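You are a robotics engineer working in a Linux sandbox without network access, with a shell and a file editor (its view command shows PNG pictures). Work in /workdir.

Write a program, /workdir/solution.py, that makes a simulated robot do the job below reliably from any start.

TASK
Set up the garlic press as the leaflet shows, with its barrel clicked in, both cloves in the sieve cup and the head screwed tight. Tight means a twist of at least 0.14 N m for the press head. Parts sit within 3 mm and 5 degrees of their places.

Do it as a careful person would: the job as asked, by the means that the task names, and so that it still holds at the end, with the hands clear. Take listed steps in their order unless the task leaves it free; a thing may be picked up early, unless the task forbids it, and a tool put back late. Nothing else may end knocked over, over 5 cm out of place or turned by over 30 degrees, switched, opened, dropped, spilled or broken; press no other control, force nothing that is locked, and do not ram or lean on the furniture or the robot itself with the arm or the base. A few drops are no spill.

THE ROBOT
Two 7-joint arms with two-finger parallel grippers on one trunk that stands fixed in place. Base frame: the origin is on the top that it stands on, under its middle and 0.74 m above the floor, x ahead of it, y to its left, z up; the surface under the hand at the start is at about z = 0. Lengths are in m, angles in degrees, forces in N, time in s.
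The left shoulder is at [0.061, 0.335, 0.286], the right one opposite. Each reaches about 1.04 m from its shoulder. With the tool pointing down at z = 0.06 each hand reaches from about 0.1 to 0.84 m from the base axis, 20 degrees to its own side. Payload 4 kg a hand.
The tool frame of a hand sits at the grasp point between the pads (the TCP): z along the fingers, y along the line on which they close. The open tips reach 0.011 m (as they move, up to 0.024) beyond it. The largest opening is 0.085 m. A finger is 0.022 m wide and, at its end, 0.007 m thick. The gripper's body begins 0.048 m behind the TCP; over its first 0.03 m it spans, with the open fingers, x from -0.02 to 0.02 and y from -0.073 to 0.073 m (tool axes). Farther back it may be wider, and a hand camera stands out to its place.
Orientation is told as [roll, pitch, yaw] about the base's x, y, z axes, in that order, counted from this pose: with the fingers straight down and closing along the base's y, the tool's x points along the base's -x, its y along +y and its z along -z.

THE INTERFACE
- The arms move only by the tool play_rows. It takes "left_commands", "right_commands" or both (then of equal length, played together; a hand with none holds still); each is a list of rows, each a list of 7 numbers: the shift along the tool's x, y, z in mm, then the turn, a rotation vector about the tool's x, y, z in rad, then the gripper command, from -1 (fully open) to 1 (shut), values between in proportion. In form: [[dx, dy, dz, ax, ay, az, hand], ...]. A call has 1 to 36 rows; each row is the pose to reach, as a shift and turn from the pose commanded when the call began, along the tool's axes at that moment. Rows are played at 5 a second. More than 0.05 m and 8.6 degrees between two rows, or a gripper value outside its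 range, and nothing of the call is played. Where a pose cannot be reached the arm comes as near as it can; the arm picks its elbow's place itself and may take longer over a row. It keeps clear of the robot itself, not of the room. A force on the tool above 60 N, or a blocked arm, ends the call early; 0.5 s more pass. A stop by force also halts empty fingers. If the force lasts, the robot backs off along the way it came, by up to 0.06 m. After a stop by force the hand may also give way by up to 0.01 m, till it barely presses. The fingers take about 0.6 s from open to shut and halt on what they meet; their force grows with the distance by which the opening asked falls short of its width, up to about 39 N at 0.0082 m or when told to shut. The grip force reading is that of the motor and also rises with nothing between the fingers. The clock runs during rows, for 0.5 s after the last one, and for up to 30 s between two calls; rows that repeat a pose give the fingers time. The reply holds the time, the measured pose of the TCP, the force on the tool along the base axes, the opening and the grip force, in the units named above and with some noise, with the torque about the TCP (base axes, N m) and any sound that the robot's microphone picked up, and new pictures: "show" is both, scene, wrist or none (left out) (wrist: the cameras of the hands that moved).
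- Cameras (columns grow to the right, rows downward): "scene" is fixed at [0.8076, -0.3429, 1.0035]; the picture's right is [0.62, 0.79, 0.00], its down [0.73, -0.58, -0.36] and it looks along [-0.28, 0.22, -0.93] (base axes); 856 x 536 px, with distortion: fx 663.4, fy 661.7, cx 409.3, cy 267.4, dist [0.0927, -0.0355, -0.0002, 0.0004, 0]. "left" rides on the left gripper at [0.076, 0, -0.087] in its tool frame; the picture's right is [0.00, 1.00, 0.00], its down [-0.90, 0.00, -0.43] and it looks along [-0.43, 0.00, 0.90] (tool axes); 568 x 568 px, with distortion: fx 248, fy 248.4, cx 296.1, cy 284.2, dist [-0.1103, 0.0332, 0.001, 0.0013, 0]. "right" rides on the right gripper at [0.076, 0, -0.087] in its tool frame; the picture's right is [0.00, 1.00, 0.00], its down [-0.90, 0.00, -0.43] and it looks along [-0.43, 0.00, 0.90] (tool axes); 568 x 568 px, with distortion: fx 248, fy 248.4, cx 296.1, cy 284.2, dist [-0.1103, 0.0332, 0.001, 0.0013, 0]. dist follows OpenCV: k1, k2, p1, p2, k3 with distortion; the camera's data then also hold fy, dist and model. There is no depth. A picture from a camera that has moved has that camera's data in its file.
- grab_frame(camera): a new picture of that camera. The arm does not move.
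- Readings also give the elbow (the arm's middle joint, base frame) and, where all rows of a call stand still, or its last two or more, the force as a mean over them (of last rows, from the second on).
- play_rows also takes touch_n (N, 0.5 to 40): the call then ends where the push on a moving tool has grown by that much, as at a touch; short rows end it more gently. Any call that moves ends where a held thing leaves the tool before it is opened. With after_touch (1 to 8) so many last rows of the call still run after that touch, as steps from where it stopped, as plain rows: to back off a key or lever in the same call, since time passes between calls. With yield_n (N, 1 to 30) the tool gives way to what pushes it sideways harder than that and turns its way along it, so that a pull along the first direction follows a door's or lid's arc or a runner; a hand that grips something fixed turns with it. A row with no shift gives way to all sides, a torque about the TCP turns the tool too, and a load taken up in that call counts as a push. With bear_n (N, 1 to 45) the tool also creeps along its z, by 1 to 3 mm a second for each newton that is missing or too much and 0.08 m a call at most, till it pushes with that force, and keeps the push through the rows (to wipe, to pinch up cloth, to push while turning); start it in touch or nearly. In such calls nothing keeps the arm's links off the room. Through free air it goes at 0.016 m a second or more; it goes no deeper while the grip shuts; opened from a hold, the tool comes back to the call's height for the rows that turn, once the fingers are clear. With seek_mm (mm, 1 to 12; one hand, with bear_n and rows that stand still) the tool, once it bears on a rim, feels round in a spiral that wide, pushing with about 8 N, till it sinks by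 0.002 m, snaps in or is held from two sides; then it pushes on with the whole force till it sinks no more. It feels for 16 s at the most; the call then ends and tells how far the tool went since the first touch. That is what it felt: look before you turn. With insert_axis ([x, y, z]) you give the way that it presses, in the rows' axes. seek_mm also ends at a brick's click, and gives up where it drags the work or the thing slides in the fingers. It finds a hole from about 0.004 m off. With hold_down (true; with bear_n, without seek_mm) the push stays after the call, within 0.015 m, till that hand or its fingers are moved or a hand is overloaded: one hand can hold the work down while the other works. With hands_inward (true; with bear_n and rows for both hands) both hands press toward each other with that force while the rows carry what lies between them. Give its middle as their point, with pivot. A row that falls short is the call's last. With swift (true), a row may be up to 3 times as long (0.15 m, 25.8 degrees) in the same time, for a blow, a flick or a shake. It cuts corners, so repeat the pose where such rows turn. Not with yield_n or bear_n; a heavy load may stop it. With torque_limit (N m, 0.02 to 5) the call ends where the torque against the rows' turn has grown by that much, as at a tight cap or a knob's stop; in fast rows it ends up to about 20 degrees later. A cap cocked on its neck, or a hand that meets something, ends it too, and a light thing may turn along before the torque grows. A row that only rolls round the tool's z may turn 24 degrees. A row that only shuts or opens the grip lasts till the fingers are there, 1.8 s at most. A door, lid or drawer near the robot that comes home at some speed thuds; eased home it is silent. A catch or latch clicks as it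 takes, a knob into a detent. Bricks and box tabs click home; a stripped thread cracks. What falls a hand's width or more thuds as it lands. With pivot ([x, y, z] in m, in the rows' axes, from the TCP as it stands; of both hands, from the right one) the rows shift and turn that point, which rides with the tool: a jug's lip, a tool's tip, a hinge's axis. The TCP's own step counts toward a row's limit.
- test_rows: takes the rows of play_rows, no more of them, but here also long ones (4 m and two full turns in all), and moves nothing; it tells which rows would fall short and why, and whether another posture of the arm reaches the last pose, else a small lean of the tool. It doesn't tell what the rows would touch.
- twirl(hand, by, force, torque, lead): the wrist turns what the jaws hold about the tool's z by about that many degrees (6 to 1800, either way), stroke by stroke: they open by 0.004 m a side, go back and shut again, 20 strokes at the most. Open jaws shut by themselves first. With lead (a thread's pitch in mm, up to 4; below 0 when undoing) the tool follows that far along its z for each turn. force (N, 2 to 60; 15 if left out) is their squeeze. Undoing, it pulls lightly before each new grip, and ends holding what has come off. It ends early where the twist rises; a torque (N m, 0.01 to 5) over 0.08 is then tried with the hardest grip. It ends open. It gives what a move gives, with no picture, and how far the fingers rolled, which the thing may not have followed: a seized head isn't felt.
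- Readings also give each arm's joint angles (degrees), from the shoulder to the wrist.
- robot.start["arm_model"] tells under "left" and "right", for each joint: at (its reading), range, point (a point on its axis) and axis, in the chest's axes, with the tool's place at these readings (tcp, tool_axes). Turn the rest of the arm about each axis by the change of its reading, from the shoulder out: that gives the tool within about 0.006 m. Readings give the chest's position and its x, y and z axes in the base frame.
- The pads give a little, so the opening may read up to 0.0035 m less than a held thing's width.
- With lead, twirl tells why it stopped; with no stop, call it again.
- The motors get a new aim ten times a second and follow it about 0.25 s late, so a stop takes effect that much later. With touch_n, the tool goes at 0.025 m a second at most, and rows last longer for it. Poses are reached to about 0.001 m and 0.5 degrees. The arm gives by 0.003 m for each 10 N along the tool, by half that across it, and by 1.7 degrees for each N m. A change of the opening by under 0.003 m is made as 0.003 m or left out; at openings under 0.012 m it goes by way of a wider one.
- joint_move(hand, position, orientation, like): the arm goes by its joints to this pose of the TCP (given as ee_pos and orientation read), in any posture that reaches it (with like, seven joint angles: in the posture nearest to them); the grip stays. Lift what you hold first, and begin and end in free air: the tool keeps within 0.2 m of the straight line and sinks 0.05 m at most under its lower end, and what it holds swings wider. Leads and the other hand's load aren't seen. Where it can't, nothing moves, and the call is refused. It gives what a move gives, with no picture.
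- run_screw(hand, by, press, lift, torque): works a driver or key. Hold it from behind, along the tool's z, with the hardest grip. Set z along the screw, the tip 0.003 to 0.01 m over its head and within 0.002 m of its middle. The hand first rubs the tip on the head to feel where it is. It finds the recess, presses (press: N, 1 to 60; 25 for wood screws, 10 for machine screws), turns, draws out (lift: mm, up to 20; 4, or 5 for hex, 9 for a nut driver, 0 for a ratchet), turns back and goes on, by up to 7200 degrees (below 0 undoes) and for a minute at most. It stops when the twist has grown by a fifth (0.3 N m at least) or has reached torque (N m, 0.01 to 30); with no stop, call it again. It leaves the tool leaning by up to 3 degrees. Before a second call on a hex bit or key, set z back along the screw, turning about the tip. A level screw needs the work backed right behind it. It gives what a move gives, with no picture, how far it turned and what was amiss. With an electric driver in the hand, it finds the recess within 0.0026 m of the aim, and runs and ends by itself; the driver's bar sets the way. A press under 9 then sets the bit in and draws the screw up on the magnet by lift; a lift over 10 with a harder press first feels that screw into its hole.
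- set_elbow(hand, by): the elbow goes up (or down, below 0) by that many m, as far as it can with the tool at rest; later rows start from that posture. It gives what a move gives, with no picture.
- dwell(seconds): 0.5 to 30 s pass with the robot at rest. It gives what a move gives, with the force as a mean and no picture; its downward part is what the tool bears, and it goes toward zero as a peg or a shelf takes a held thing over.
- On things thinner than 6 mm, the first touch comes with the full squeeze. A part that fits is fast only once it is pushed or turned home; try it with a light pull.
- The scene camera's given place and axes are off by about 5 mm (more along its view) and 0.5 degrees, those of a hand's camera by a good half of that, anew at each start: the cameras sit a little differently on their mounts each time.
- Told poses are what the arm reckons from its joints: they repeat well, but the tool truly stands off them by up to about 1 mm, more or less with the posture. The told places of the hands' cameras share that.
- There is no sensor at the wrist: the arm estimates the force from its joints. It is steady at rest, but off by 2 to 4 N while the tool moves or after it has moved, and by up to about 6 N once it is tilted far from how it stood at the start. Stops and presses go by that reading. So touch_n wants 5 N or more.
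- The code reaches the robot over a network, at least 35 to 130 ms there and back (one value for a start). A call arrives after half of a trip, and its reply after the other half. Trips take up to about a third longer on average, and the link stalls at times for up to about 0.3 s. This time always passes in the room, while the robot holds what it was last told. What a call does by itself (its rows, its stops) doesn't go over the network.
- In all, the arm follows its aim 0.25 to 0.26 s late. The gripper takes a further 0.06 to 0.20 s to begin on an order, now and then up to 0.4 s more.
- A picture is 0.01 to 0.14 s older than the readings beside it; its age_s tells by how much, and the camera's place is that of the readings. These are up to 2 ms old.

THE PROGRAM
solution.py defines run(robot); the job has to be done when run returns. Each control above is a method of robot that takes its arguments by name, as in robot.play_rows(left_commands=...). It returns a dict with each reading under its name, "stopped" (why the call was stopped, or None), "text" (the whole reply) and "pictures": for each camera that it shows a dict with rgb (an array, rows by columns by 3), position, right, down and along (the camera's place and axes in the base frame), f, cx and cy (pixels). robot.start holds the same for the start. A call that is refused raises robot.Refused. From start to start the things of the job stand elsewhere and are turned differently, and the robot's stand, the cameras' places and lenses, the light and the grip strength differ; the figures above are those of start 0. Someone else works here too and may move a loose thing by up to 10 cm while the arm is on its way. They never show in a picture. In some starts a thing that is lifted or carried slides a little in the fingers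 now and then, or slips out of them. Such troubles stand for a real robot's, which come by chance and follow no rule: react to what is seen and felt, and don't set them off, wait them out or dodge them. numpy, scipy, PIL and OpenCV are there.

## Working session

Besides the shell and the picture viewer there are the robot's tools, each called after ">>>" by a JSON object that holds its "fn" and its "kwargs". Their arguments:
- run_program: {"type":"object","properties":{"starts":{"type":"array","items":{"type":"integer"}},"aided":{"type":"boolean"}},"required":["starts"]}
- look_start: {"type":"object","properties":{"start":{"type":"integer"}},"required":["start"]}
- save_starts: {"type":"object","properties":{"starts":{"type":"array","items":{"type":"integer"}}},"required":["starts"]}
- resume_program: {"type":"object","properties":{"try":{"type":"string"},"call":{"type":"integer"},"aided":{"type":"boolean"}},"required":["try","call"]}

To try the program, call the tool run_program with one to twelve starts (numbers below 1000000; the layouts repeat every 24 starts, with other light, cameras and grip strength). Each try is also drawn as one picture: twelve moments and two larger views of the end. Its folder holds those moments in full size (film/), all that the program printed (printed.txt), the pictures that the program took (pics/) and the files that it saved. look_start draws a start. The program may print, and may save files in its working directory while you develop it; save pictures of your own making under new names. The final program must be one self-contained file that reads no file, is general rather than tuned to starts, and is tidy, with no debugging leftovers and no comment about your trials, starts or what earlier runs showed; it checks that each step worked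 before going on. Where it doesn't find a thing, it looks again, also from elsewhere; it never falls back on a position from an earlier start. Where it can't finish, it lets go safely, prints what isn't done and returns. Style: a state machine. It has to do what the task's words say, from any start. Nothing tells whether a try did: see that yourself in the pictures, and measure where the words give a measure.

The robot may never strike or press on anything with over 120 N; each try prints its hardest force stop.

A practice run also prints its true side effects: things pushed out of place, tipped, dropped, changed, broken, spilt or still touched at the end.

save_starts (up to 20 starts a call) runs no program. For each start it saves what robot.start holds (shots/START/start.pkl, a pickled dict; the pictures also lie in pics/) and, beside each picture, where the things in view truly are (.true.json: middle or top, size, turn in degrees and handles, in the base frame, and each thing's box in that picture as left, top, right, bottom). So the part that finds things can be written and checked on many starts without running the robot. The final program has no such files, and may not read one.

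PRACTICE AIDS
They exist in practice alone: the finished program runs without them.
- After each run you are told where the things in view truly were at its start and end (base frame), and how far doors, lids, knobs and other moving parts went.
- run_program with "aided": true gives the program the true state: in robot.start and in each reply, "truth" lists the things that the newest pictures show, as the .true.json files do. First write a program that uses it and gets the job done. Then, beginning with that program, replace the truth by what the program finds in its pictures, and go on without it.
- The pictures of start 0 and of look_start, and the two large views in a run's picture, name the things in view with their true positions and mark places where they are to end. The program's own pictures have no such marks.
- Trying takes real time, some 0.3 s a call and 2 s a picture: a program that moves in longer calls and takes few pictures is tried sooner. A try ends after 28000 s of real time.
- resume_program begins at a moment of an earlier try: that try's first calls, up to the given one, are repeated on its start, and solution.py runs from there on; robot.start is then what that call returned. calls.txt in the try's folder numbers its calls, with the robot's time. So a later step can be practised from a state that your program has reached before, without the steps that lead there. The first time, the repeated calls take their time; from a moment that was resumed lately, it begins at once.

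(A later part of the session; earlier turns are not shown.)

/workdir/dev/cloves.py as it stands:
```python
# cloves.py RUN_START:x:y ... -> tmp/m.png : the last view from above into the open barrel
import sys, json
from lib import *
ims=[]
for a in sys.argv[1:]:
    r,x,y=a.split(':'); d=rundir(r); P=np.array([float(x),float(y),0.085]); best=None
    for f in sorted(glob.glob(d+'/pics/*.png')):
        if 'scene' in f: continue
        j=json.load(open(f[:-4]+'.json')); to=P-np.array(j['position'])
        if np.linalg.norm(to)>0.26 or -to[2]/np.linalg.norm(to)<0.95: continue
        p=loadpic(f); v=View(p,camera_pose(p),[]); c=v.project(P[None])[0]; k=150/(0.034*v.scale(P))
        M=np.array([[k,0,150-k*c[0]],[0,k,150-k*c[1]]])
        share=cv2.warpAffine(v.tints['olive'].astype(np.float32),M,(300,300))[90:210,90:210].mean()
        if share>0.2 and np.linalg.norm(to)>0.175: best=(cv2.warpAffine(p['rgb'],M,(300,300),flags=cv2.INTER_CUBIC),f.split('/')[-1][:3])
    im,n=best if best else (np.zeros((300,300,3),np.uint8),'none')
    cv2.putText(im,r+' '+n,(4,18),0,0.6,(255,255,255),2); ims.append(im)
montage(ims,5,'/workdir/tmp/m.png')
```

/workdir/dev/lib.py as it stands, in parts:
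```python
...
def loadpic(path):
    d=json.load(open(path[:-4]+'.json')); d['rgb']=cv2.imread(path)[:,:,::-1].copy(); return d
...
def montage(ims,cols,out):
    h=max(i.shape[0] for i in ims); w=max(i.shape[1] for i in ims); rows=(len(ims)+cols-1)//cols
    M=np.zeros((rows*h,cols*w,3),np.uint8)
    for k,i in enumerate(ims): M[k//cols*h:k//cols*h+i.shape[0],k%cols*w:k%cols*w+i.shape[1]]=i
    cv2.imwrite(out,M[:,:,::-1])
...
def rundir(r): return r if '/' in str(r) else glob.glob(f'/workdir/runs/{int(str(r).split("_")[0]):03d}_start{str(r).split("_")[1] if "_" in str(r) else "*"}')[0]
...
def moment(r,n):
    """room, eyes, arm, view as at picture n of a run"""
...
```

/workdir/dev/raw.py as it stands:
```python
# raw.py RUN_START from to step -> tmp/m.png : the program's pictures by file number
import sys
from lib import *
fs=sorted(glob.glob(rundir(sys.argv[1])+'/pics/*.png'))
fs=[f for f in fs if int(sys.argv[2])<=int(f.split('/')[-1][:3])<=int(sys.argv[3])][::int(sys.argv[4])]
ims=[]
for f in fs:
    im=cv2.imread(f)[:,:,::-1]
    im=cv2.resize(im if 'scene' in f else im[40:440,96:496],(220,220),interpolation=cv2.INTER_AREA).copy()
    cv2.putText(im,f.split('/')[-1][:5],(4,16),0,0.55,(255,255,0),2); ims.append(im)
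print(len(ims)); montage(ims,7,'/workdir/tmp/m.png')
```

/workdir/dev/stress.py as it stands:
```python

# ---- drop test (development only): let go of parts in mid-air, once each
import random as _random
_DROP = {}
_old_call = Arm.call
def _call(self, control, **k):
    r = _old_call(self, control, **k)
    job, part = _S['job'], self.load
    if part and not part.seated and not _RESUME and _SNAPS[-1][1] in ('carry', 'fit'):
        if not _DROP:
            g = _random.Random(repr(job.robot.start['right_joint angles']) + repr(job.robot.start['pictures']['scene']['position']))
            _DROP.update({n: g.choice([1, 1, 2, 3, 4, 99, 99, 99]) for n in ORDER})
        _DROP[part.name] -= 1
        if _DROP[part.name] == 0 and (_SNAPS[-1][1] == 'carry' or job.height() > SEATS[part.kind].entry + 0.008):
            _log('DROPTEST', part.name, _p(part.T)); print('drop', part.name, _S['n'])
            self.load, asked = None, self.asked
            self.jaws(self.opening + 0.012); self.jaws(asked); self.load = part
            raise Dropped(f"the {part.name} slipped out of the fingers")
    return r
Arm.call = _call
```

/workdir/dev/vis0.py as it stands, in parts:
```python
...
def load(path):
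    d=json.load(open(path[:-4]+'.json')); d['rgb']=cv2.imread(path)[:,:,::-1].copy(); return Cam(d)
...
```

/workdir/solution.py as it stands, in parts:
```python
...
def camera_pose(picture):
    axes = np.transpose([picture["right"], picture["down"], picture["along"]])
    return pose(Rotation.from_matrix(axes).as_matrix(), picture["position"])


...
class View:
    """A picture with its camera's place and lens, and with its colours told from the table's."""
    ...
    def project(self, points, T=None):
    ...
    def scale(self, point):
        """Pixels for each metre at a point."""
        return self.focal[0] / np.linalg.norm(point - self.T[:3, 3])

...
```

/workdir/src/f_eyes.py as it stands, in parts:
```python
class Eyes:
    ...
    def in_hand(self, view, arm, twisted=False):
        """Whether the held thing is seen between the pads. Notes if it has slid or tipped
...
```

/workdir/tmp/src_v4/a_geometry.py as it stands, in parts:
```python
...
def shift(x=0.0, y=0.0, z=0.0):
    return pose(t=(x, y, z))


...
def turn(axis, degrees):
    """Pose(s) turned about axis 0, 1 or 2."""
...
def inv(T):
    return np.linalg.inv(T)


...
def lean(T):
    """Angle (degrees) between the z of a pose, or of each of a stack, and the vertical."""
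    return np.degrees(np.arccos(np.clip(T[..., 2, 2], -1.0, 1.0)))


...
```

```bash
cd /workdir; cat > dev/t_hold3.py <<'E'
from lib import *
allrows=pickle.load(open('/workdir/tmp/holds.pkl','rb'))
for kind in sys.argv[1:]:
  rows=[r for r in allrows if r[2]=='FIT '+kind and r[4]>0.72 and r[0]>'078'][:9]; rng=np.random.default_rng(1); s=''
  for r in rows:
    room,eyes,arm,v=moment('/workdir/runs/'+r[0],r[1]); th=arm.load; th.T=true=arm.T@arm.hold
    x,z=rng.choice([-1,1])*rng.uniform(3.5,6),rng.uniform(1.5,4)
    arm.hold=inv(shift(x/1000,0,z/1000)@turn(1,rng.uniform(-2,2)))@inv(arm.T)@true; th.T=arm.T@arm.hold
    for _ in range(2): eyes.in_hand(v,arm)
    e=inv(true)@th.T
    s+=f'\n  ({x:4.1f},{z:3.1f}) -> xy {1000*np.hypot(*e[:2,3]):.1f} z {1000*e[2,3]:4.1f} tilt {lean(e):.1f}'
  print(kind,s,flush=True)
E
(timeout 280 dev/py dev/t_hold3.py barrel yoke > tmp/h0.txt & timeout 280 dev/py dev/t_hold3.py "catch cup" "sieve cup" > tmp/h1.txt; wait); paste tmp/h0.txt tmp/h1.txt; grep -E "TROUBLE|in_hand" runs/093*/log.txt | head -4 | cut -c1-200
```

```text
barrel 	catch cup 
  (-5.9,1.9) -> xy 0.3 z  0.5 tilt 0.4	  (-5.9,1.9) -> xy 0.3 z -0.7 tilt 0.8
  ( 4.3,2.6) -> xy 0.3 z  0.5 tilt 0.4	  ( 4.3,2.6) -> xy 1.1 z -0.3 tilt 0.5
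  (-4.9,1.6) -> xy 0.6 z -0.8 tilt 0.0	  (-4.9,1.6) -> xy 0.0 z -1.5 tilt 1.5
  (-4.8,2.3) -> xy 0.7 z  1.6 tilt 0.2	  (-4.8,2.3) -> xy 0.6 z -0.4 tilt 1.8
  (-4.6,1.8) -> xy 1.0 z  0.8 tilt 0.2	  (-4.6,1.8) -> xy 0.9 z -0.9 tilt 0.3
  (-4.0,2.2) -> xy 0.5 z  0.5 tilt 0.7	  (-4.0,2.2) -> xy 1.2 z -0.9 tilt 1.4
  (-4.7,4.0) -> xy 0.2 z  0.9 tilt 0.5	  (-4.7,4.0) -> xy 0.3 z -0.3 tilt 2.4
  (-5.3,2.9) -> xy 0.8 z  1.0 tilt 0.0	  (-5.3,2.9) -> xy 0.2 z -0.3 tilt 0.1
  ( 5.9,2.8) -> xy 0.4 z -0.5 tilt 0.0	  ( 5.9,2.8) -> xy 0.8 z -1.0 tilt 0.4
yoke 	sieve cup 
  (-5.9,1.9) -> xy 0.6 z -0.4 tilt 0.1	  (-5.9,1.9) -> xy 0.3 z -1.7 tilt 1.4
  ( 4.3,2.6) -> xy 0.5 z -1.1 tilt 1.0	  ( 4.3,2.6) -> xy 0.2 z  0.8 tilt 0.9
  (-4.9,1.6) -> xy 0.6 z -0.9 tilt 0.2	  (-4.9,1.6) -> xy 1.6 z -1.7 tilt 1.5
  (-4.8,2.3) -> xy 1.0 z -1.4 tilt 0.5	  (-4.8,2.3) -> xy 2.0 z  4.2 tilt 1.2
  (-4.6,1.8) -> xy 0.8 z -0.4 tilt 0.1	  (-4.6,1.8) -> xy 7.1 z  5.9 tilt 8.3
  (-4.0,2.2) -> xy 0.2 z -1.1 tilt 0.3	  (-4.0,2.2) -> xy 0.1 z -1.9 tilt 2.9
  (-4.7,4.0) -> xy 0.3 z -0.5 tilt 0.1	  (-4.7,4.0) -> xy 1.9 z  4.8 tilt 1.8
  (-5.3,2.9) -> xy 0.0 z -0.6 tilt 0.5	  (-5.3,2.9) -> xy 0.6 z  0.7 tilt 1.6
  ( 5.9,2.8) -> xy 0.9 z -1.8 tilt 2.3	  ( 5.9,2.8) -> xy 1.0 z -2.9 tilt 2.4
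[279    0.0]       in_hand True m0.80 s0.81 M3.7 m0.37 s0.69 M0.7 vs nominal [ 6.   0.   2.7 -0.  -3.4 -0. ] (581.1,-205.5,138.0) lean3.3 yaw-84.9   ERR[ 0.3 -0.6  0.9] true tilt3 yaw95.0
[279    0.0]       in_hand True m0.80 s0.80 M3.8 m0.80 s0.81 M3.7 vs nominal [ 6.   0.1  2.9 -0.  -3.4 -0.6] (580.9,-205.5,137.8) lean3.3 yaw-84.3   ERR[ 0.2 -0.6  0.8] true tilt3 yaw95.0
[279    0.0] TROUBLE fit Trouble('the head has slid askew in the fingers')
[283  489.7]       in_hand True m0.77 s0.80 M3.4 m0.78 s0.80 M3.6 vs nominal [ 6.   0.1  2.9 -0.  -3.4 -0.6] (419.8,-60.0,34.7) lean0.1 yaw-44.6   ERR[ 0.7 -1.   0.7] true tilt0 yaw135.0
```

```bash
cd /workdir && python dev/build.py final && cp solution.py tmp/final_v5.py && md5sum solution.py && awk 'length>120' solution.py; diff tmp/final_v4.py solution.py
```

```text
2335 lines
cb27627faa66bea3e92a4cc73207dba5  solution.py
1241a1242
>     SLIDES = lattice((-0.006, -0.003, 0.003, 0.006), (0, 0.003, 0.006), (-5, 0, 5))
1376c1377
<         """Whether the held thing is seen between the pads. Notes if it has slid down and tipped
---
>         """Whether the held thing is seen between the pads. Notes if it has slid or tipped
1380a1382,1386
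>         parts, screens = [(thing.shape, FLAT)], self.in_front(thing)
> 
>         def best(starts, spread=self.IN_HAND):
>             return max((fit([view], parts, T, spread, arm.T, screens, 6)[0] for T in starts), key=lambda f: f.merit)
> 
1382c1388
<             starts, spread = arm.T @ turn(2, np.arange(8, -50, -8)) @ arm.hold, self.TWISTED
---
>             found = best(arm.T @ turn(2, np.arange(8, -50, -8)) @ arm.hold, self.TWISTED)
1384,1387c1390,1394
<             starts, spread = [raised(thing.T, -drop) for drop in (0, 0.004, 0.009)], self.IN_HAND
<             starts += [*(arm.T @ turn(1, [-10, 10]) @ arm.hold)]
<         parts, screens = [(thing.shape, FLAT)], self.in_front(thing)
<         found = max((fit([view], parts, T, spread, arm.T, screens, 6)[0] for T in starts), key=lambda f: f.merit)
---
>             sunk = [raised(thing.T, -drop) for drop in (0, 0.004, 0.009)]
>             found = best([*sunk, *(arm.T @ turn(1, [-10, 10]) @ arm.hold)])
>             if found.match < 0.72:
>                 aslant = best(arm.T @ shift(x, 0, z) @ turn(1, tip) @ arm.hold for x, z, tip in self.SLIDES)
>                 found = aslant if aslant.merit > 1.25 * found.merit else found
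1422c1429
<         """Whether a seated part is seen where the record has it."""
---
>         """Whether a seated part is seen where the record has it. Notes which way the head's handle points."""
1424c1431,1433
<         found = fit([view], [(part.shape, FLAT)], part.T, screens=screens, reach=5)[0]
---
>         starts = part.T @ turn(2, np.arange(-90, 90, 15)) if part.kind == "head" else [part.T]
>         found = max((fit([view], [(part.shape, FLAT)], T, screens=screens, reach=5)[0] for T in starts),
>                     key=lambda f: f.merit)
1426,1427c1435,1439
<         return (found.match > 0.45 and likeness(view, part.shape, found.T, screens=screens)[0] > 0.2
<                 and distance < 0.003 and (angle < 5 or part.kind != "yoke"))
---
>         there = (found.match > 0.45 and likeness(view, part.shape, found.T, screens=screens)[0] > 0.2
>                  and distance < 0.003 and (angle < 5 or part.kind != "yoke"))
>         if there and part.kind == "head":
>             part.T = pose(found.T[:3, :3], part.T[:3, 3])
>         return there
2191a2204,2206
>                 slid = untwist(arm.hold @ inv(self.pick.hold))
>                 if abs(slid[0]) > 0.003 or abs(slid[4]) > math.radians(3):
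>                     raise Trouble("the head has slid askew in the fingers")
2212c2227,2228
<         """Lower the held part into its seat toward a height, till it gets at least as low as `enough`."""
---
>         """Lower the held part into its seat toward a height, till it gets at least as low as `enough`.
>         The head doesn't feel round for its seat: that can cock it on the thread."""
2218c2234
<             if attempt:
---
>             if attempt and self.part.kind != "head":
```

>>> {"fn": "run_program", "kwargs": {"starts": [189,190,191,192]}}

```text
start 189: the program ran to its end; ended at 436 s after 255 calls; force stops 0; side effects: none; picture: runs/094_start189/film.png
truly, at the start (base frame, m): press stand middle [0.528, -0.009, 0.044], turned -166.0 degrees; steel catch cup middle [0.472, -0.313, 0.016], turned -166.0 degrees; press yoke middle [0.549, -0.159, 0.005], turned -172.0 degrees; steel sieve cup middle [0.768, -0.116, 0.022], turned -177.0 degrees; plump garlic clove middle [0.25, -0.144, 0.011], turned -5.0 degrees; plump garlic clove middle [0.287, -0.143, 0.011], turned 11.0 degrees; brass barrel middle [0.759, -0.244, 0.029], turned -30.0 degrees; press head middle [0.922, 0.004, 0.027], turned 103.0 degrees; leaflet middle [0.629, 0.202, 0.133], turned 6.0 degrees; white saucer middle [0.27, -0.144, 0.008], turned 2.0 degrees
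truly, at the end (base frame, m): press stand middle [0.528, -0.009, 0.044], turned -166.0 degrees; steel catch cup middle [0.528, -0.009, 0.031], turned -92.0 degrees; press yoke middle [0.528, -0.009, 0.075], turned -167.0 degrees; steel sieve cup middle [0.528, -0.008, 0.083], turned -168.0 degrees; plump garlic clove middle [0.523, -0.009, 0.07], turned -175.0 degrees; plump garlic clove middle [0.535, -0.011, 0.07], turned -14.0 degrees; brass barrel middle [0.529, -0.009, 0.087], turned 12.0 degrees; press head middle [0.528, -0.009, 0.14], turned 13.0 degrees
Setback: the barrel has popped out of its catch.
The garlic press is set up.

start 190: the program ran to its end; ended at 463 s after 258 calls; force stops 0; side effects: none; picture: runs/094_start190/film.png
truly, at the start (base frame, m): press stand middle [0.259, 0.055, 0.044], turned 81.0 degrees; steel catch cup middle [0.198, 0.24, 0.016], turned 87.0 degrees; press yoke middle [0.344, -0.212, 0.005], turned -73.0 degrees; steel sieve cup middle [0.232, -0.096, 0.022], turned 54.0 degrees; plump garlic clove middle [0.257, 0.422, 0.011], turned -70.0 degrees; plump garlic clove middle [0.274, 0.388, 0.011], turned -54.0 degrees; brass barrel middle [0.085, -0.149, 0.029], turned 159.0 degrees; press head middle [0.126, -0.006, 0.027], turned -40.0 degrees; leaflet middle [0.567, 0.181, 0.133], turned -72.0 degrees; white saucer middle [0.266, 0.404, 0.008], turned -63.0 degrees
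truly, at the end (base frame, m): press stand middle [0.259, 0.055, 0.044], turned 81.0 degrees; press yoke middle [0.259, 0.055, 0.075], turned 81.0 degrees; brass barrel middle [0.259, 0.055, 0.087], turned 139.0 degrees; press head middle [0.259, 0.055, 0.14], turned 80.0 degrees
The garlic press is set up.

start 191: the program ran to its end; ended at 471 s after 271 calls; force stops 0; side effects: none; picture: runs/094_start191/film.png
truly, at the start (base frame, m): press stand middle [0.457, -0.178, 0.044], turned -123.0 degrees; steel catch cup middle [0.649, -0.107, 0.016], turned -137.0 degrees; press yoke middle [0.679, 0.012, 0.005], turned -4.0 degrees; steel sieve cup middle [0.591, -0.265, 0.022], turned -100.0 degrees; plump garlic clove middle [0.233, -0.071, 0.011], turned 29.0 degrees; plump garlic clove middle [0.264, -0.049, 0.011], turned 45.0 degrees; brass barrel middle [0.442, 0.01, 0.029], turned -71.0 degrees; press head middle [0.894, -0.242, 0.027], turned -159.0 degrees; leaflet middle [0.606, 0.21, 0.133], turned 2.0 degrees; white saucer middle [0.25, -0.06, 0.008], turned 36.0 degrees
truly, at the end (base frame, m): press stand middle [0.457, -0.178, 0.044], turned -123.0 degrees; steel catch cup middle [0.457, -0.178, 0.031], turned -110.0 degrees; press yoke middle [0.457, -0.178, 0.075], turned 57.0 degrees; steel sieve cup middle [0.457, -0.178, 0.083], turned -90.0 degrees; plump garlic clove middle [0.451, -0.177, 0.07], turned 15.0 degrees; plump garlic clove middle [0.465, -0.179, 0.07], turned 20.0 degrees; brass barrel middle [0.457, -0.178, 0.087], turned -125.0 degrees; press head middle [0.457, -0.178, 0.14], turned 60.0 degrees
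The garlic press is set up.

start 192: the program ran to its end; ended at 486 s after 258 calls; force stops 0; side effects: none; picture: runs/094_start192/film.png
truly, at the start (base frame, m): press stand middle [0.451, -0.071, 0.044], turned 97.0 degrees; steel catch cup middle [0.504, -0.262, 0.016], turned 45.0 degrees; press yoke middle [0.651, -0.006, 0.005], turned -174.0 degrees; steel sieve cup middle [0.756, -0.192, 0.022], turned -34.0 degrees; plump garlic clove middle [0.254, -0.199, 0.011], turned -12.0 degrees; plump garlic clove middle [0.291, -0.202, 0.011], turned 4.0 degrees; brass barrel middle [0.673, -0.189, 0.029], turned 108.0 degrees; press head middle [0.858, -0.09, 0.027], turned -58.0 degrees; leaflet middle [0.494, 0.175, 0.133], turned 0.0 degrees; white saucer middle [0.274, -0.201, 0.008], turned -5.0 degrees
truly, at the end (base frame, m): press stand middle [0.451, -0.07, 0.044], turned 97.0 degrees; steel catch cup middle [0.45, -0.07, 0.031], turned 51.0 degrees; press yoke middle [0.451, -0.07, 0.075], turned -83.0 degrees; steel sieve cup middle [0.45, -0.07, 0.083], turned -13.0 degrees; plump garlic clove middle [0.457, -0.073, 0.07], turned -39.0 degrees; plump garlic clove middle [0.44, -0.065, 0.078], turned 54.0 degrees; brass barrel middle [0.451, -0.07, 0.087], turned 95.0 degrees; press head middle [0.451, -0.07, 0.14], turned -81.0 degrees
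The garlic press is set up.
```

>>> {"fn": "run_program", "kwargs": {"starts": [193,194,195,196]}}

```text
start 193: the program ran to its end; ended at 457 s after 240 calls; force stops 0; side effects: none; picture: runs/095_start193/film.png
truly, at the start (base frame, m): press stand middle [0.452, -0.216, 0.044], turned -95.0 degrees; steel catch cup middle [0.501, -0.063, 0.016], turned 105.0 degrees; press yoke middle [0.706, -0.064, 0.005], turned 47.0 degrees; steel sieve cup middle [0.85, -0.231, 0.022], turned -141.0 degrees; plump garlic clove middle [0.252, -0.045, 0.011], turned 6.0 degrees; plump garlic clove middle [0.289, -0.036, 0.011], turned 22.0 degrees; brass barrel middle [0.72, -0.248, 0.029], turned -80.0 degrees; press head middle [0.598, -0.246, 0.027], turned 102.0 degrees; leaflet middle [0.571, 0.219, 0.133], turned 5.0 degrees; white saucer middle [0.272, -0.041, 0.008], turned 13.0 degrees
truly, at the end (base frame, m): press stand middle [0.452, -0.216, 0.044], turned -95.0 degrees; steel catch cup middle [0.452, -0.216, 0.031], turned 116.0 degrees; press yoke middle [0.452, -0.216, 0.075], turned 85.0 degrees; plump garlic clove middle [0.447, -0.209, 0.07], turned -73.0 degrees; plump garlic clove middle [0.458, -0.22, 0.071], turned -34.0 degrees; brass barrel middle [0.452, -0.216, 0.087], turned -97.0 degrees; press head middle [0.452, -0.216, 0.14], turned 89.0 degrees
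The garlic press is set up.

start 194: the program ran to its end; ended at 584 s after 295 calls; force stops 0; side effects: none; picture: runs/095_start194/film.png
truly, at the start (base frame, m): press stand middle [0.195, -0.042, 0.044], turned 104.0 degrees; steel catch cup middle [0.265, 0.144, 0.016], turned -180.0 degrees; press yoke middle [0.33, -0.304, 0.005], turned -22.0 degrees; steel sieve cup middle [0.104, -0.245, 0.022], turned -38.0 degrees; plump garlic clove middle [0.184, 0.279, 0.011], turned -96.0 degrees; plump garlic clove middle [0.184, 0.241, 0.011], turned -80.0 degrees; brass barrel middle [0.022, -0.16, 0.029], turned 32.0 degrees; press head middle [0.153, -0.449, 0.027], turned -164.0 degrees; leaflet middle [0.514, 0.024, 0.133], turned -77.0 degrees
truly, at the end (base frame, m): press stand middle [0.24, -0.071, 0.044], turned 110.0 degrees; steel catch cup middle [0.24, -0.071, 0.031], turned 155.0 degrees; press yoke middle [0.24, -0.071, 0.075], turned 109.0 degrees; brass barrel middle [0.24, -0.071, 0.087], turned 108.0 degrees; press head middle [0.24, -0.071, 0.14], turned 111.0 degrees
Setback: the views of the stand don't agree.
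The garlic press is set up.

start 195: the program ran to its end; ended at 572 s after 316 calls; force stops 0; side effects: none; picture: runs/095_start195/film.png
truly, at the start (base frame, m): press stand middle [0.561, -0.182, 0.044], turned 172.0 degrees; steel catch cup middle [0.384, -0.188, 0.016], turned -116.0 degrees; press yoke middle [0.668, -0.037, 0.005], turned -21.0 degrees; steel sieve cup middle [0.847, -0.01, 0.022], turned -66.0 degrees; plump garlic clove middle [0.293, -0.041, 0.011], turned -12.0 degrees; plump garlic clove middle [0.331, -0.044, 0.011], turned 4.0 degrees; brass barrel middle [0.731, -0.271, 0.029], turned -75.0 degrees; press head middle [0.906, -0.284, 0.027], turned -57.0 degrees; leaflet middle [0.505, 0.168, 0.133], turned 3.0 degrees; white saucer middle [0.314, -0.043, 0.008], turned -4.0 degrees
truly, at the end (base frame, m): press stand middle [0.561, -0.182, 0.044], turned 172.0 degrees; steel catch cup middle [0.561, -0.182, 0.031], turned -154.0 degrees; press yoke middle [0.561, -0.182, 0.075], turned -8.0 degrees; steel sieve cup middle [0.561, -0.182, 0.083], turned -115.0 degrees; plump garlic clove middle [0.557, -0.177, 0.07], turned -45.0 degrees; plump garlic clove middle [0.567, -0.189, 0.07], turned -24.0 degrees; brass barrel middle [0.561, -0.182, 0.087], turned -10.0 degrees; press head middle [0.561, -0.182, 0.14], turned 172.0 degrees
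Setback: the catch cup or a neighbour has moved.
Setback: the barrel slipped out of the fingers.
The garlic press is set up.

start 196: the program ran to its end; ended at 508 s after 280 calls; force stops 0; side effects: none; picture: runs/095_start196/film.png
truly, at the start (base frame, m): press stand middle [0.228, 0.007, 0.044], turned -78.0 degrees; steel catch cup middle [0.086, 0.089, 0.016], turned -58.0 degrees; press yoke middle [0.316, -0.211, 0.005], turned -95.0 degrees; steel sieve cup middle [0.354, 0.034, 0.022], turned -128.0 degrees; plump garlic clove middle [0.237, 0.326, 0.011], turned -110.0 degrees; plump garlic clove middle [0.229, 0.289, 0.011], turned -94.0 degrees; brass barrel middle [0.115, -0.216, 0.029], turned -25.0 degrees; press head middle [0.153, -0.405, 0.027], turned -14.0 degrees; leaflet middle [0.57, 0.041, 0.133], turned -102.0 degrees; white saucer middle [0.232, 0.306, 0.008], turned -102.0 degrees
truly, at the end (base frame, m): press stand middle [0.228, 0.007, 0.044], turned -78.0 degrees; press yoke middle [0.228, 0.007, 0.075], turned -78.0 degrees; brass barrel middle [0.228, 0.007, 0.087], turned -80.0 degrees; press head middle [0.228, 0.007, 0.14], turned -78.0 degrees
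The garlic press is set up.
```

```bash
cd /workdir; dev/py dev/cloves.py 94_190:0.259:0.055 95_194:0.24:-0.071 95_196:0.228:0.007 94_192:0.451:-0.07; cp tmp/m.png tmp/m1.png; head -30 runs/095_start194/calls.txt | awk '{print $1,$2,substr($4,1,1)}' | tr '\n' ';'; dev/py dev/raw.py 95_194 1 32 1
```

```text
1 1.0 p;2 2.4 p;3 2.5 g;4 7.1 j;5 10.6 j;6 10.7 g;7 26.7 j;8 26.8 g;9 38.2 j;10 40.2 j;11 40.3 g;12 45.6 j;13 47.5 j;14 47.5 g;15 50.6 j;16 51.9 j;17 51.9 g;18 53.9 p;19 55.1 p;20 58.2 j;21 58.3 g;22 70.7 j;23 70.7 g;24 75.7 j;25 77.5 j;26 77.5 g;27 80.6 j;28 80.7 g;29 91.9 j;30 92.0 g;8
```

View /workdir/tmp/m1.png

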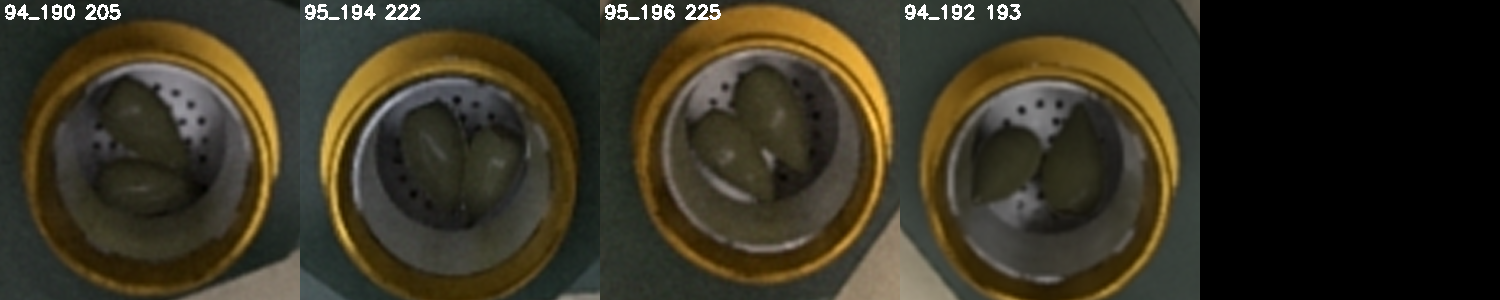

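View /workdir/tmp/m.png

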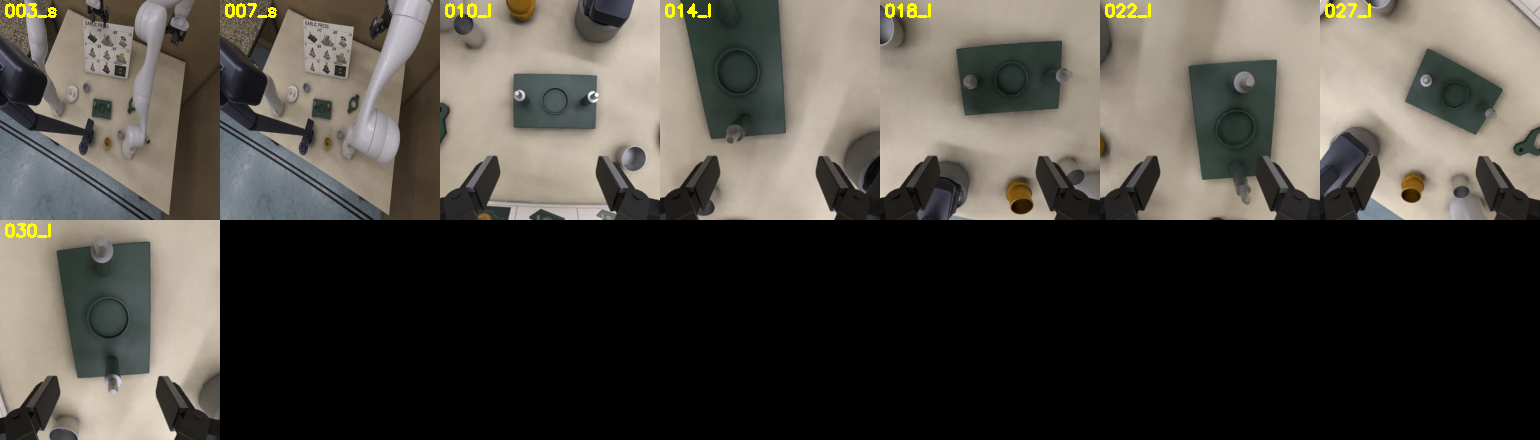

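>>> {"fn": "run_program", "kwargs": {"starts": [197,198,199,200]}}

```text
start 197: the program ran to its end; ended at 538 s after 287 calls; force stops 0; side effects: none; picture: runs/096_start197/film.png
truly, at the start (base frame, m): press stand middle [0.222, 0.026, 0.044], turned 177.0 degrees; steel catch cup middle [0.152, 0.143, 0.016], turned 122.0 degrees; press yoke middle [0.249, -0.129, 0.005], turned -77.0 degrees; steel sieve cup middle [0.292, -0.324, 0.022], turned 117.0 degrees; plump garlic clove middle [0.191, 0.289, 0.011], turned -82.0 degrees; plump garlic clove middle [0.201, 0.252, 0.011], turned -66.0 degrees; brass barrel middle [0.133, -0.093, 0.029], turned 110.0 degrees; press head middle [0.223, -0.43, 0.027], turned -99.0 degrees; leaflet middle [0.494, -0.088, 0.133], turned -98.0 degrees; white saucer middle [0.196, 0.269, 0.008], turned -75.0 degrees
truly, at the end (base frame, m): press stand middle [0.222, 0.026, 0.044], turned 177.0 degrees; steel catch cup middle [0.222, 0.026, 0.031], turned 74.0 degrees; press yoke middle [0.222, 0.026, 0.075], turned 177.0 degrees; brass barrel middle [0.222, 0.026, 0.087], turned 115.0 degrees; press head middle [0.222, 0.026, 0.14], turned -180.0 degrees
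Setback: the head slipped out of the fingers.
The garlic press is set up.

start 198: the program ran to its end; ended at 576 s after 298 calls; force stops 0; side effects: none; picture: runs/096_start198/film.png
truly, at the start (base frame, m): press stand middle [0.484, -0.093, 0.044], turned 178.0 degrees; steel catch cup middle [0.258, -0.028, 0.016], turned 120.0 degrees; press yoke middle [0.884, -0.081, 0.005], turned 64.0 degrees; steel sieve cup middle [0.673, -0.269, 0.022], turned -6.0 degrees; plump garlic clove middle [0.227, -0.172, 0.011], turned 9.0 degrees; plump garlic clove middle [0.263, -0.161, 0.011], turned 25.0 degrees; brass barrel middle [0.542, -0.299, 0.029], turned -41.0 degrees; press head middle [0.708, -0.141, 0.027], turned 122.0 degrees; leaflet middle [0.472, 0.19, 0.133], turned -12.0 degrees; white saucer middle [0.247, -0.166, 0.008], turned 17.0 degrees
truly, at the end (base frame, m): press stand middle [0.484, -0.093, 0.044], turned 178.0 degrees; press yoke middle [0.484, -0.093, 0.075], turned 178.0 degrees; brass barrel middle [0.484, -0.093, 0.087], turned -64.0 degrees; press head middle [0.484, -0.093, 0.14], turned -179.0 degrees
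The garlic press is set up.

start 199: the program ran to its end; ended at 453 s after 251 calls; force stops 0; side effects: none; picture: runs/096_start199/film.png
truly, at the start (base frame, m): press stand middle [0.219, 0.022, 0.044], turned 13.0 degrees; steel catch cup middle [0.364, 0.113, 0.016], turned -87.0 degrees; press yoke middle [0.472, -0.241, 0.005], turned -80.0 degrees; steel sieve cup middle [0.143, -0.265, 0.022], turned -84.0 degrees; plump garlic clove middle [0.217, 0.242, 0.011], turned -113.0 degrees; plump garlic clove middle [0.206, 0.206, 0.011], turned -97.0 degrees; brass barrel middle [0.088, -0.108, 0.029], turned 113.0 degrees; press head middle [0.234, -0.136, 0.027], turned 107.0 degrees; leaflet middle [0.553, 0.112, 0.133], turned -99.0 degrees; white saucer middle [0.211, 0.222, 0.008], turned -106.0 degrees
truly, at the end (base frame, m): press stand middle [0.219, 0.022, 0.044], turned 13.0 degrees; press yoke middle [0.219, 0.022, 0.075], turned -168.0 degrees; brass barrel middle [0.219, 0.022, 0.087], turned -169.0 degrees; press head middle [0.219, 0.022, 0.14], turned 15.0 degrees
The garlic press is set up.

start 200: the program ran to its end; ended at 496 s after 263 calls; force stops 0; side effects: none; picture: runs/096_start200/film.png
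truly, at the start (base frame, m): press stand middle [0.508, -0.172, 0.044], turned 104.0 degrees; steel catch cup middle [0.672, -0.22, 0.016], turned 162.0 degrees; press yoke middle [0.705, -0.061, 0.005], turned 124.0 degrees; steel sieve cup middle [0.915, -0.207, 0.022], turned 34.0 degrees; plump garlic clove middle [0.297, -0.164, 0.011], turned 15.0 degrees; plump garlic clove middle [0.332, -0.15, 0.011], turned 31.0 degrees; brass barrel middle [0.541, -0.024, 0.029], turned 166.0 degrees; press head middle [0.704, -0.319, 0.027], turned -81.0 degrees; leaflet middle [0.45, 0.197, 0.133], turned -8.0 degrees; white saucer middle [0.316, -0.157, 0.008], turned 22.0 degrees
truly, at the end (base frame, m): press stand middle [0.508, -0.172, 0.044], turned 104.0 degrees; steel catch cup middle [0.508, -0.172, 0.031], turned -155.0 degrees; press yoke middle [0.508, -0.172, 0.075], turned 104.0 degrees; steel sieve cup middle [0.507, -0.172, 0.083], turned 11.0 degrees; plump garlic clove middle [0.503, -0.176, 0.074], turned -16.0 degrees; plump garlic clove middle [0.517, -0.168, 0.079], turned 14.0 degrees; brass barrel middle [0.508, -0.172, 0.087], turned 162.0 degrees; press head middle [0.508, -0.172, 0.14], turned -75.0 degrees
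Setback: the head or a neighbour has moved.
Setback: the head slipped out of the fingers.
The garlic press is set up.
```

```bash
cd /workdir; dev/py dev/cloves.py 96_197:0.222:0.026 96_198:0.484:-0.093 96_199:0.219:0.022 96_200:0.508:-0.172; cp tmp/m.png tmp/m1.png
cat > dev/ends.py <<'E'
from lib import *
ims=[]
for a in sys.argv[1:]:
    r,x,y=a.split(':'); d=rundir(r); P=np.array([[float(x),float(y),0.06]])
    fs=[f for f in sorted(glob.glob(d+'/pics/*.png')) if 'scene' not in f]
    # the last look at the finished press, and the look after the yoke went on
    for f in (fs[-1],):
        p=loadpic(f); v=View(p,camera_pose(p),[]); u=v.project(P)[0]; h=v.scale(P[0])*0.1; k=200/h
        im=cv2.warpAffine(p['rgb'],np.array([[k,0,200-k*u[0]],[0,k,200-k*u[1]]]),(400,400),flags=cv2.INTER_CUBIC)
        im=(255*(im/255.)**0.6).astype(np.uint8); cv2.putText(im,r,(4,18),0,0.6,(255,255,0),2); ims.append(im)
    for f in sorted(glob.glob(d+'/film/*'))[-1:]: print(f)
montage(ims,4,'/workdir/tmp/m.png')
E
dev/py dev/ends.py 94_190:0.259:0.055 95_196:0.228:0.007 96_198:0.484:-0.093 96_199:0.219:0.022
md5sum solution.py tmp/final_v5.py runs/09[456]*/solution.py | awk '{print $1}' | sort | uniq -c
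grep -nE "open\(|pickle|\.load\(|imread|imwrite|truth|time\.sleep|TODO|debug|trial|start [0-9]" solution.py | head; sed -n 1,32p solution.py; python -m pyflakes solution.py 2>&1 | head -5
```

```text
/workdir/runs/094_start190/film/11_463s.png
/workdir/runs/095_start196/film/11_508s.png
/workdir/runs/096_start198/film/11_576s.png
/workdir/runs/096_start199/film/11_453s.png
     14 cb27627faa66bea3e92a4cc73207dba5
"""Sets up a garlic press as its leaflet shows: catch cup, yoke, barrel, sieve cup, two cloves, head.

Things are found and measured by fitting their edges to the cameras' pictures. One arm works at a time,
while the other is parked. The state machine at the end of the file takes each part through

    NEXT -> INSPECT -> PLAN -> APPROACH -> GRASP -> CARRY -> FIT -> FASTEN -> RELEASE -> CHECK

A part that isn't where it was seen is looked for in SEARCH, or in SCAN if it may have fallen on the stand.
A part that can't go to its seat with the grip at hand goes by DRAG or SET_DOWN and is taken again.
A step that fails raises a Trouble, which leads to RECOVER, or to FINISH when a part has to be given up.
"""

import math
from collections import Counter, namedtuple
from contextlib import suppress
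from enum import Enum
from functools import lru_cache, partial
from itertools import islice

import cv2
import numpy as np
from scipy.sparse.csgraph import dijkstra
from scipy.spatial.transform import Rotation

# ----------------------------------------------------------------------------
# Poses (4 x 4 matrices, metres) and solids
# ----------------------------------------------------------------------------

UP = np.array([0.0, 0.0, 1.0])
TOOL_DOWN = np.diag([-1.0, 1.0, -1.0, 1.0])
python3.13: No module named pyflakes
```

View /workdir/tmp/m1.png

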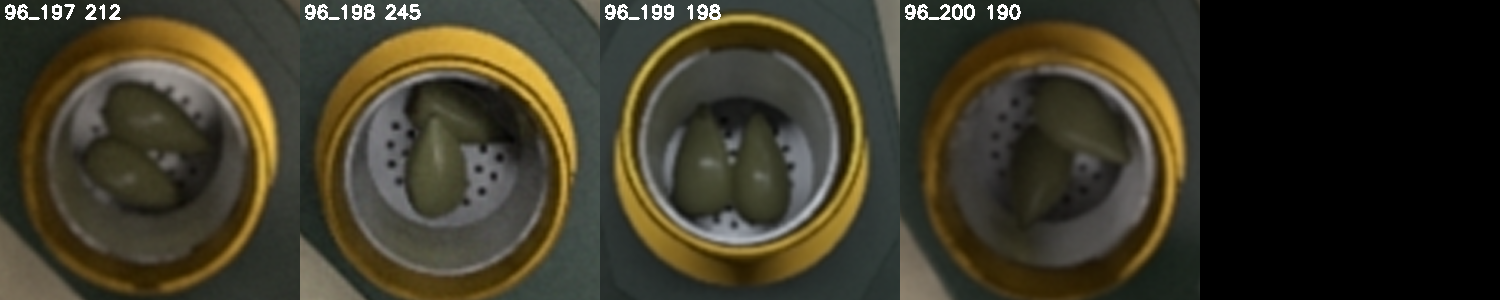

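View /workdir/tmp/m.png

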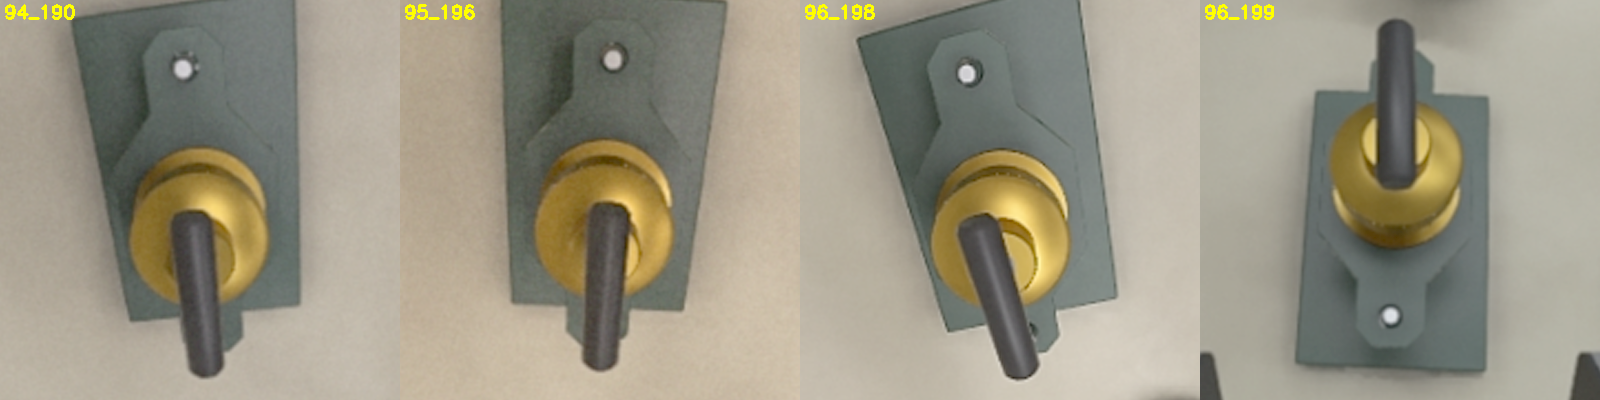

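```bash
cd /workdir && cat > dev/catch.py <<'E'
from lib import *
ims=[]
for a in sys.argv[1:]:
    r,x,y=a.split(':'); d=rundir(r); P=np.array([[float(x),float(y),0.045]]); got=[]
    for f in sorted(glob.glob(d+'/pics/*.png')):
        if 'scene' in f or not 36<int(f.split('/')[-1][:3])<135: continue
        p=loadpic(f); v=View(p,camera_pose(p),[]); u=v.project(P)[0]
        if not (190<u[0]<400 and 150<u[1]<310): continue
        h=v.scale(P[0])*0.075; k=110/h
        im=cv2.warpAffine(p['rgb'],np.array([[k,0,110-k*u[0]],[0,k,110-k*u[1]]]),(220,220),flags=cv2.INTER_CUBIC)
        im=(255*(im/255.)**0.6).astype(np.uint8); cv2.putText(im,r+' '+f.split('/')[-1][:3],(4,16),0,0.5,(255,255,0),2); got.append(im)
    got=[got[i] for i in np.linspace(0,len(got)-1,min(7,len(got))).astype(int)]
    ims+=got+[np.zeros((220,220,3),np.uint8)]*(7-len(got))
montage(ims,7,'/workdir/tmp/m.png')
E
dev/py dev/catch.py 94_190:0.259:0.055 95_196:0.228:0.007 96_198:0.484:-0.093 96_199:0.219:0.022; cat runs/09[456]*/printed.txt | sort | uniq -c; md5sum solution.py
```

```text
      1 Setback: the barrel has popped out of its catch.
      1 Setback: the barrel slipped out of the fingers.
      1 Setback: the catch cup or a neighbour has moved.
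      1 Setback: the head or a neighbour has moved.
      2 Setback: the head slipped out of the fingers.
      1 Setback: the views of the stand don't agree.
     12 The garlic press is set up.
cb27627faa66bea3e92a4cc73207dba5  solution.py
```

View /workdir/tmp/m.png

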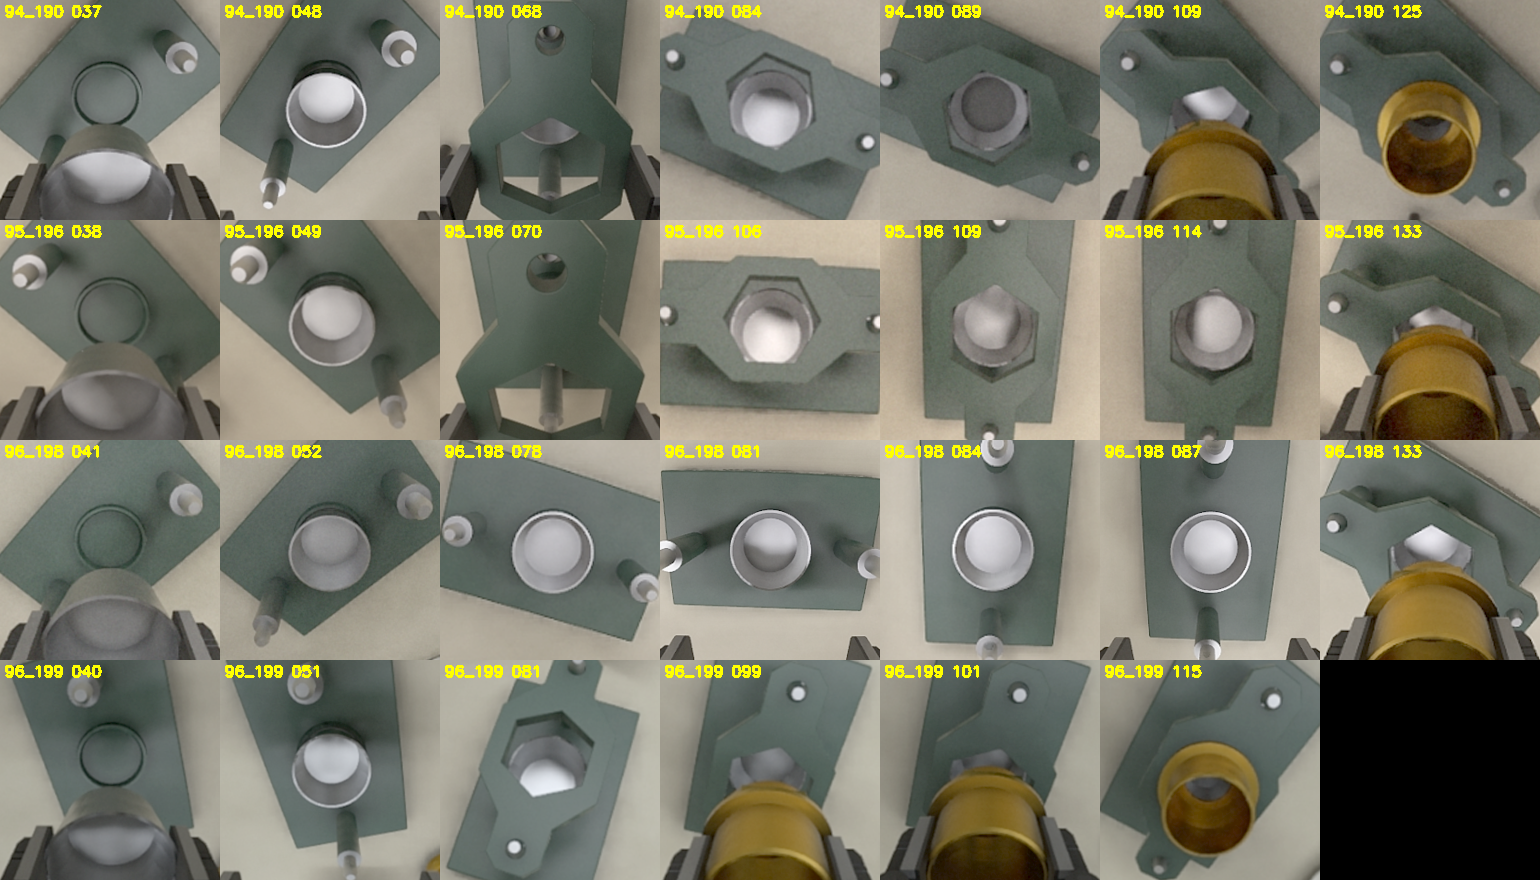

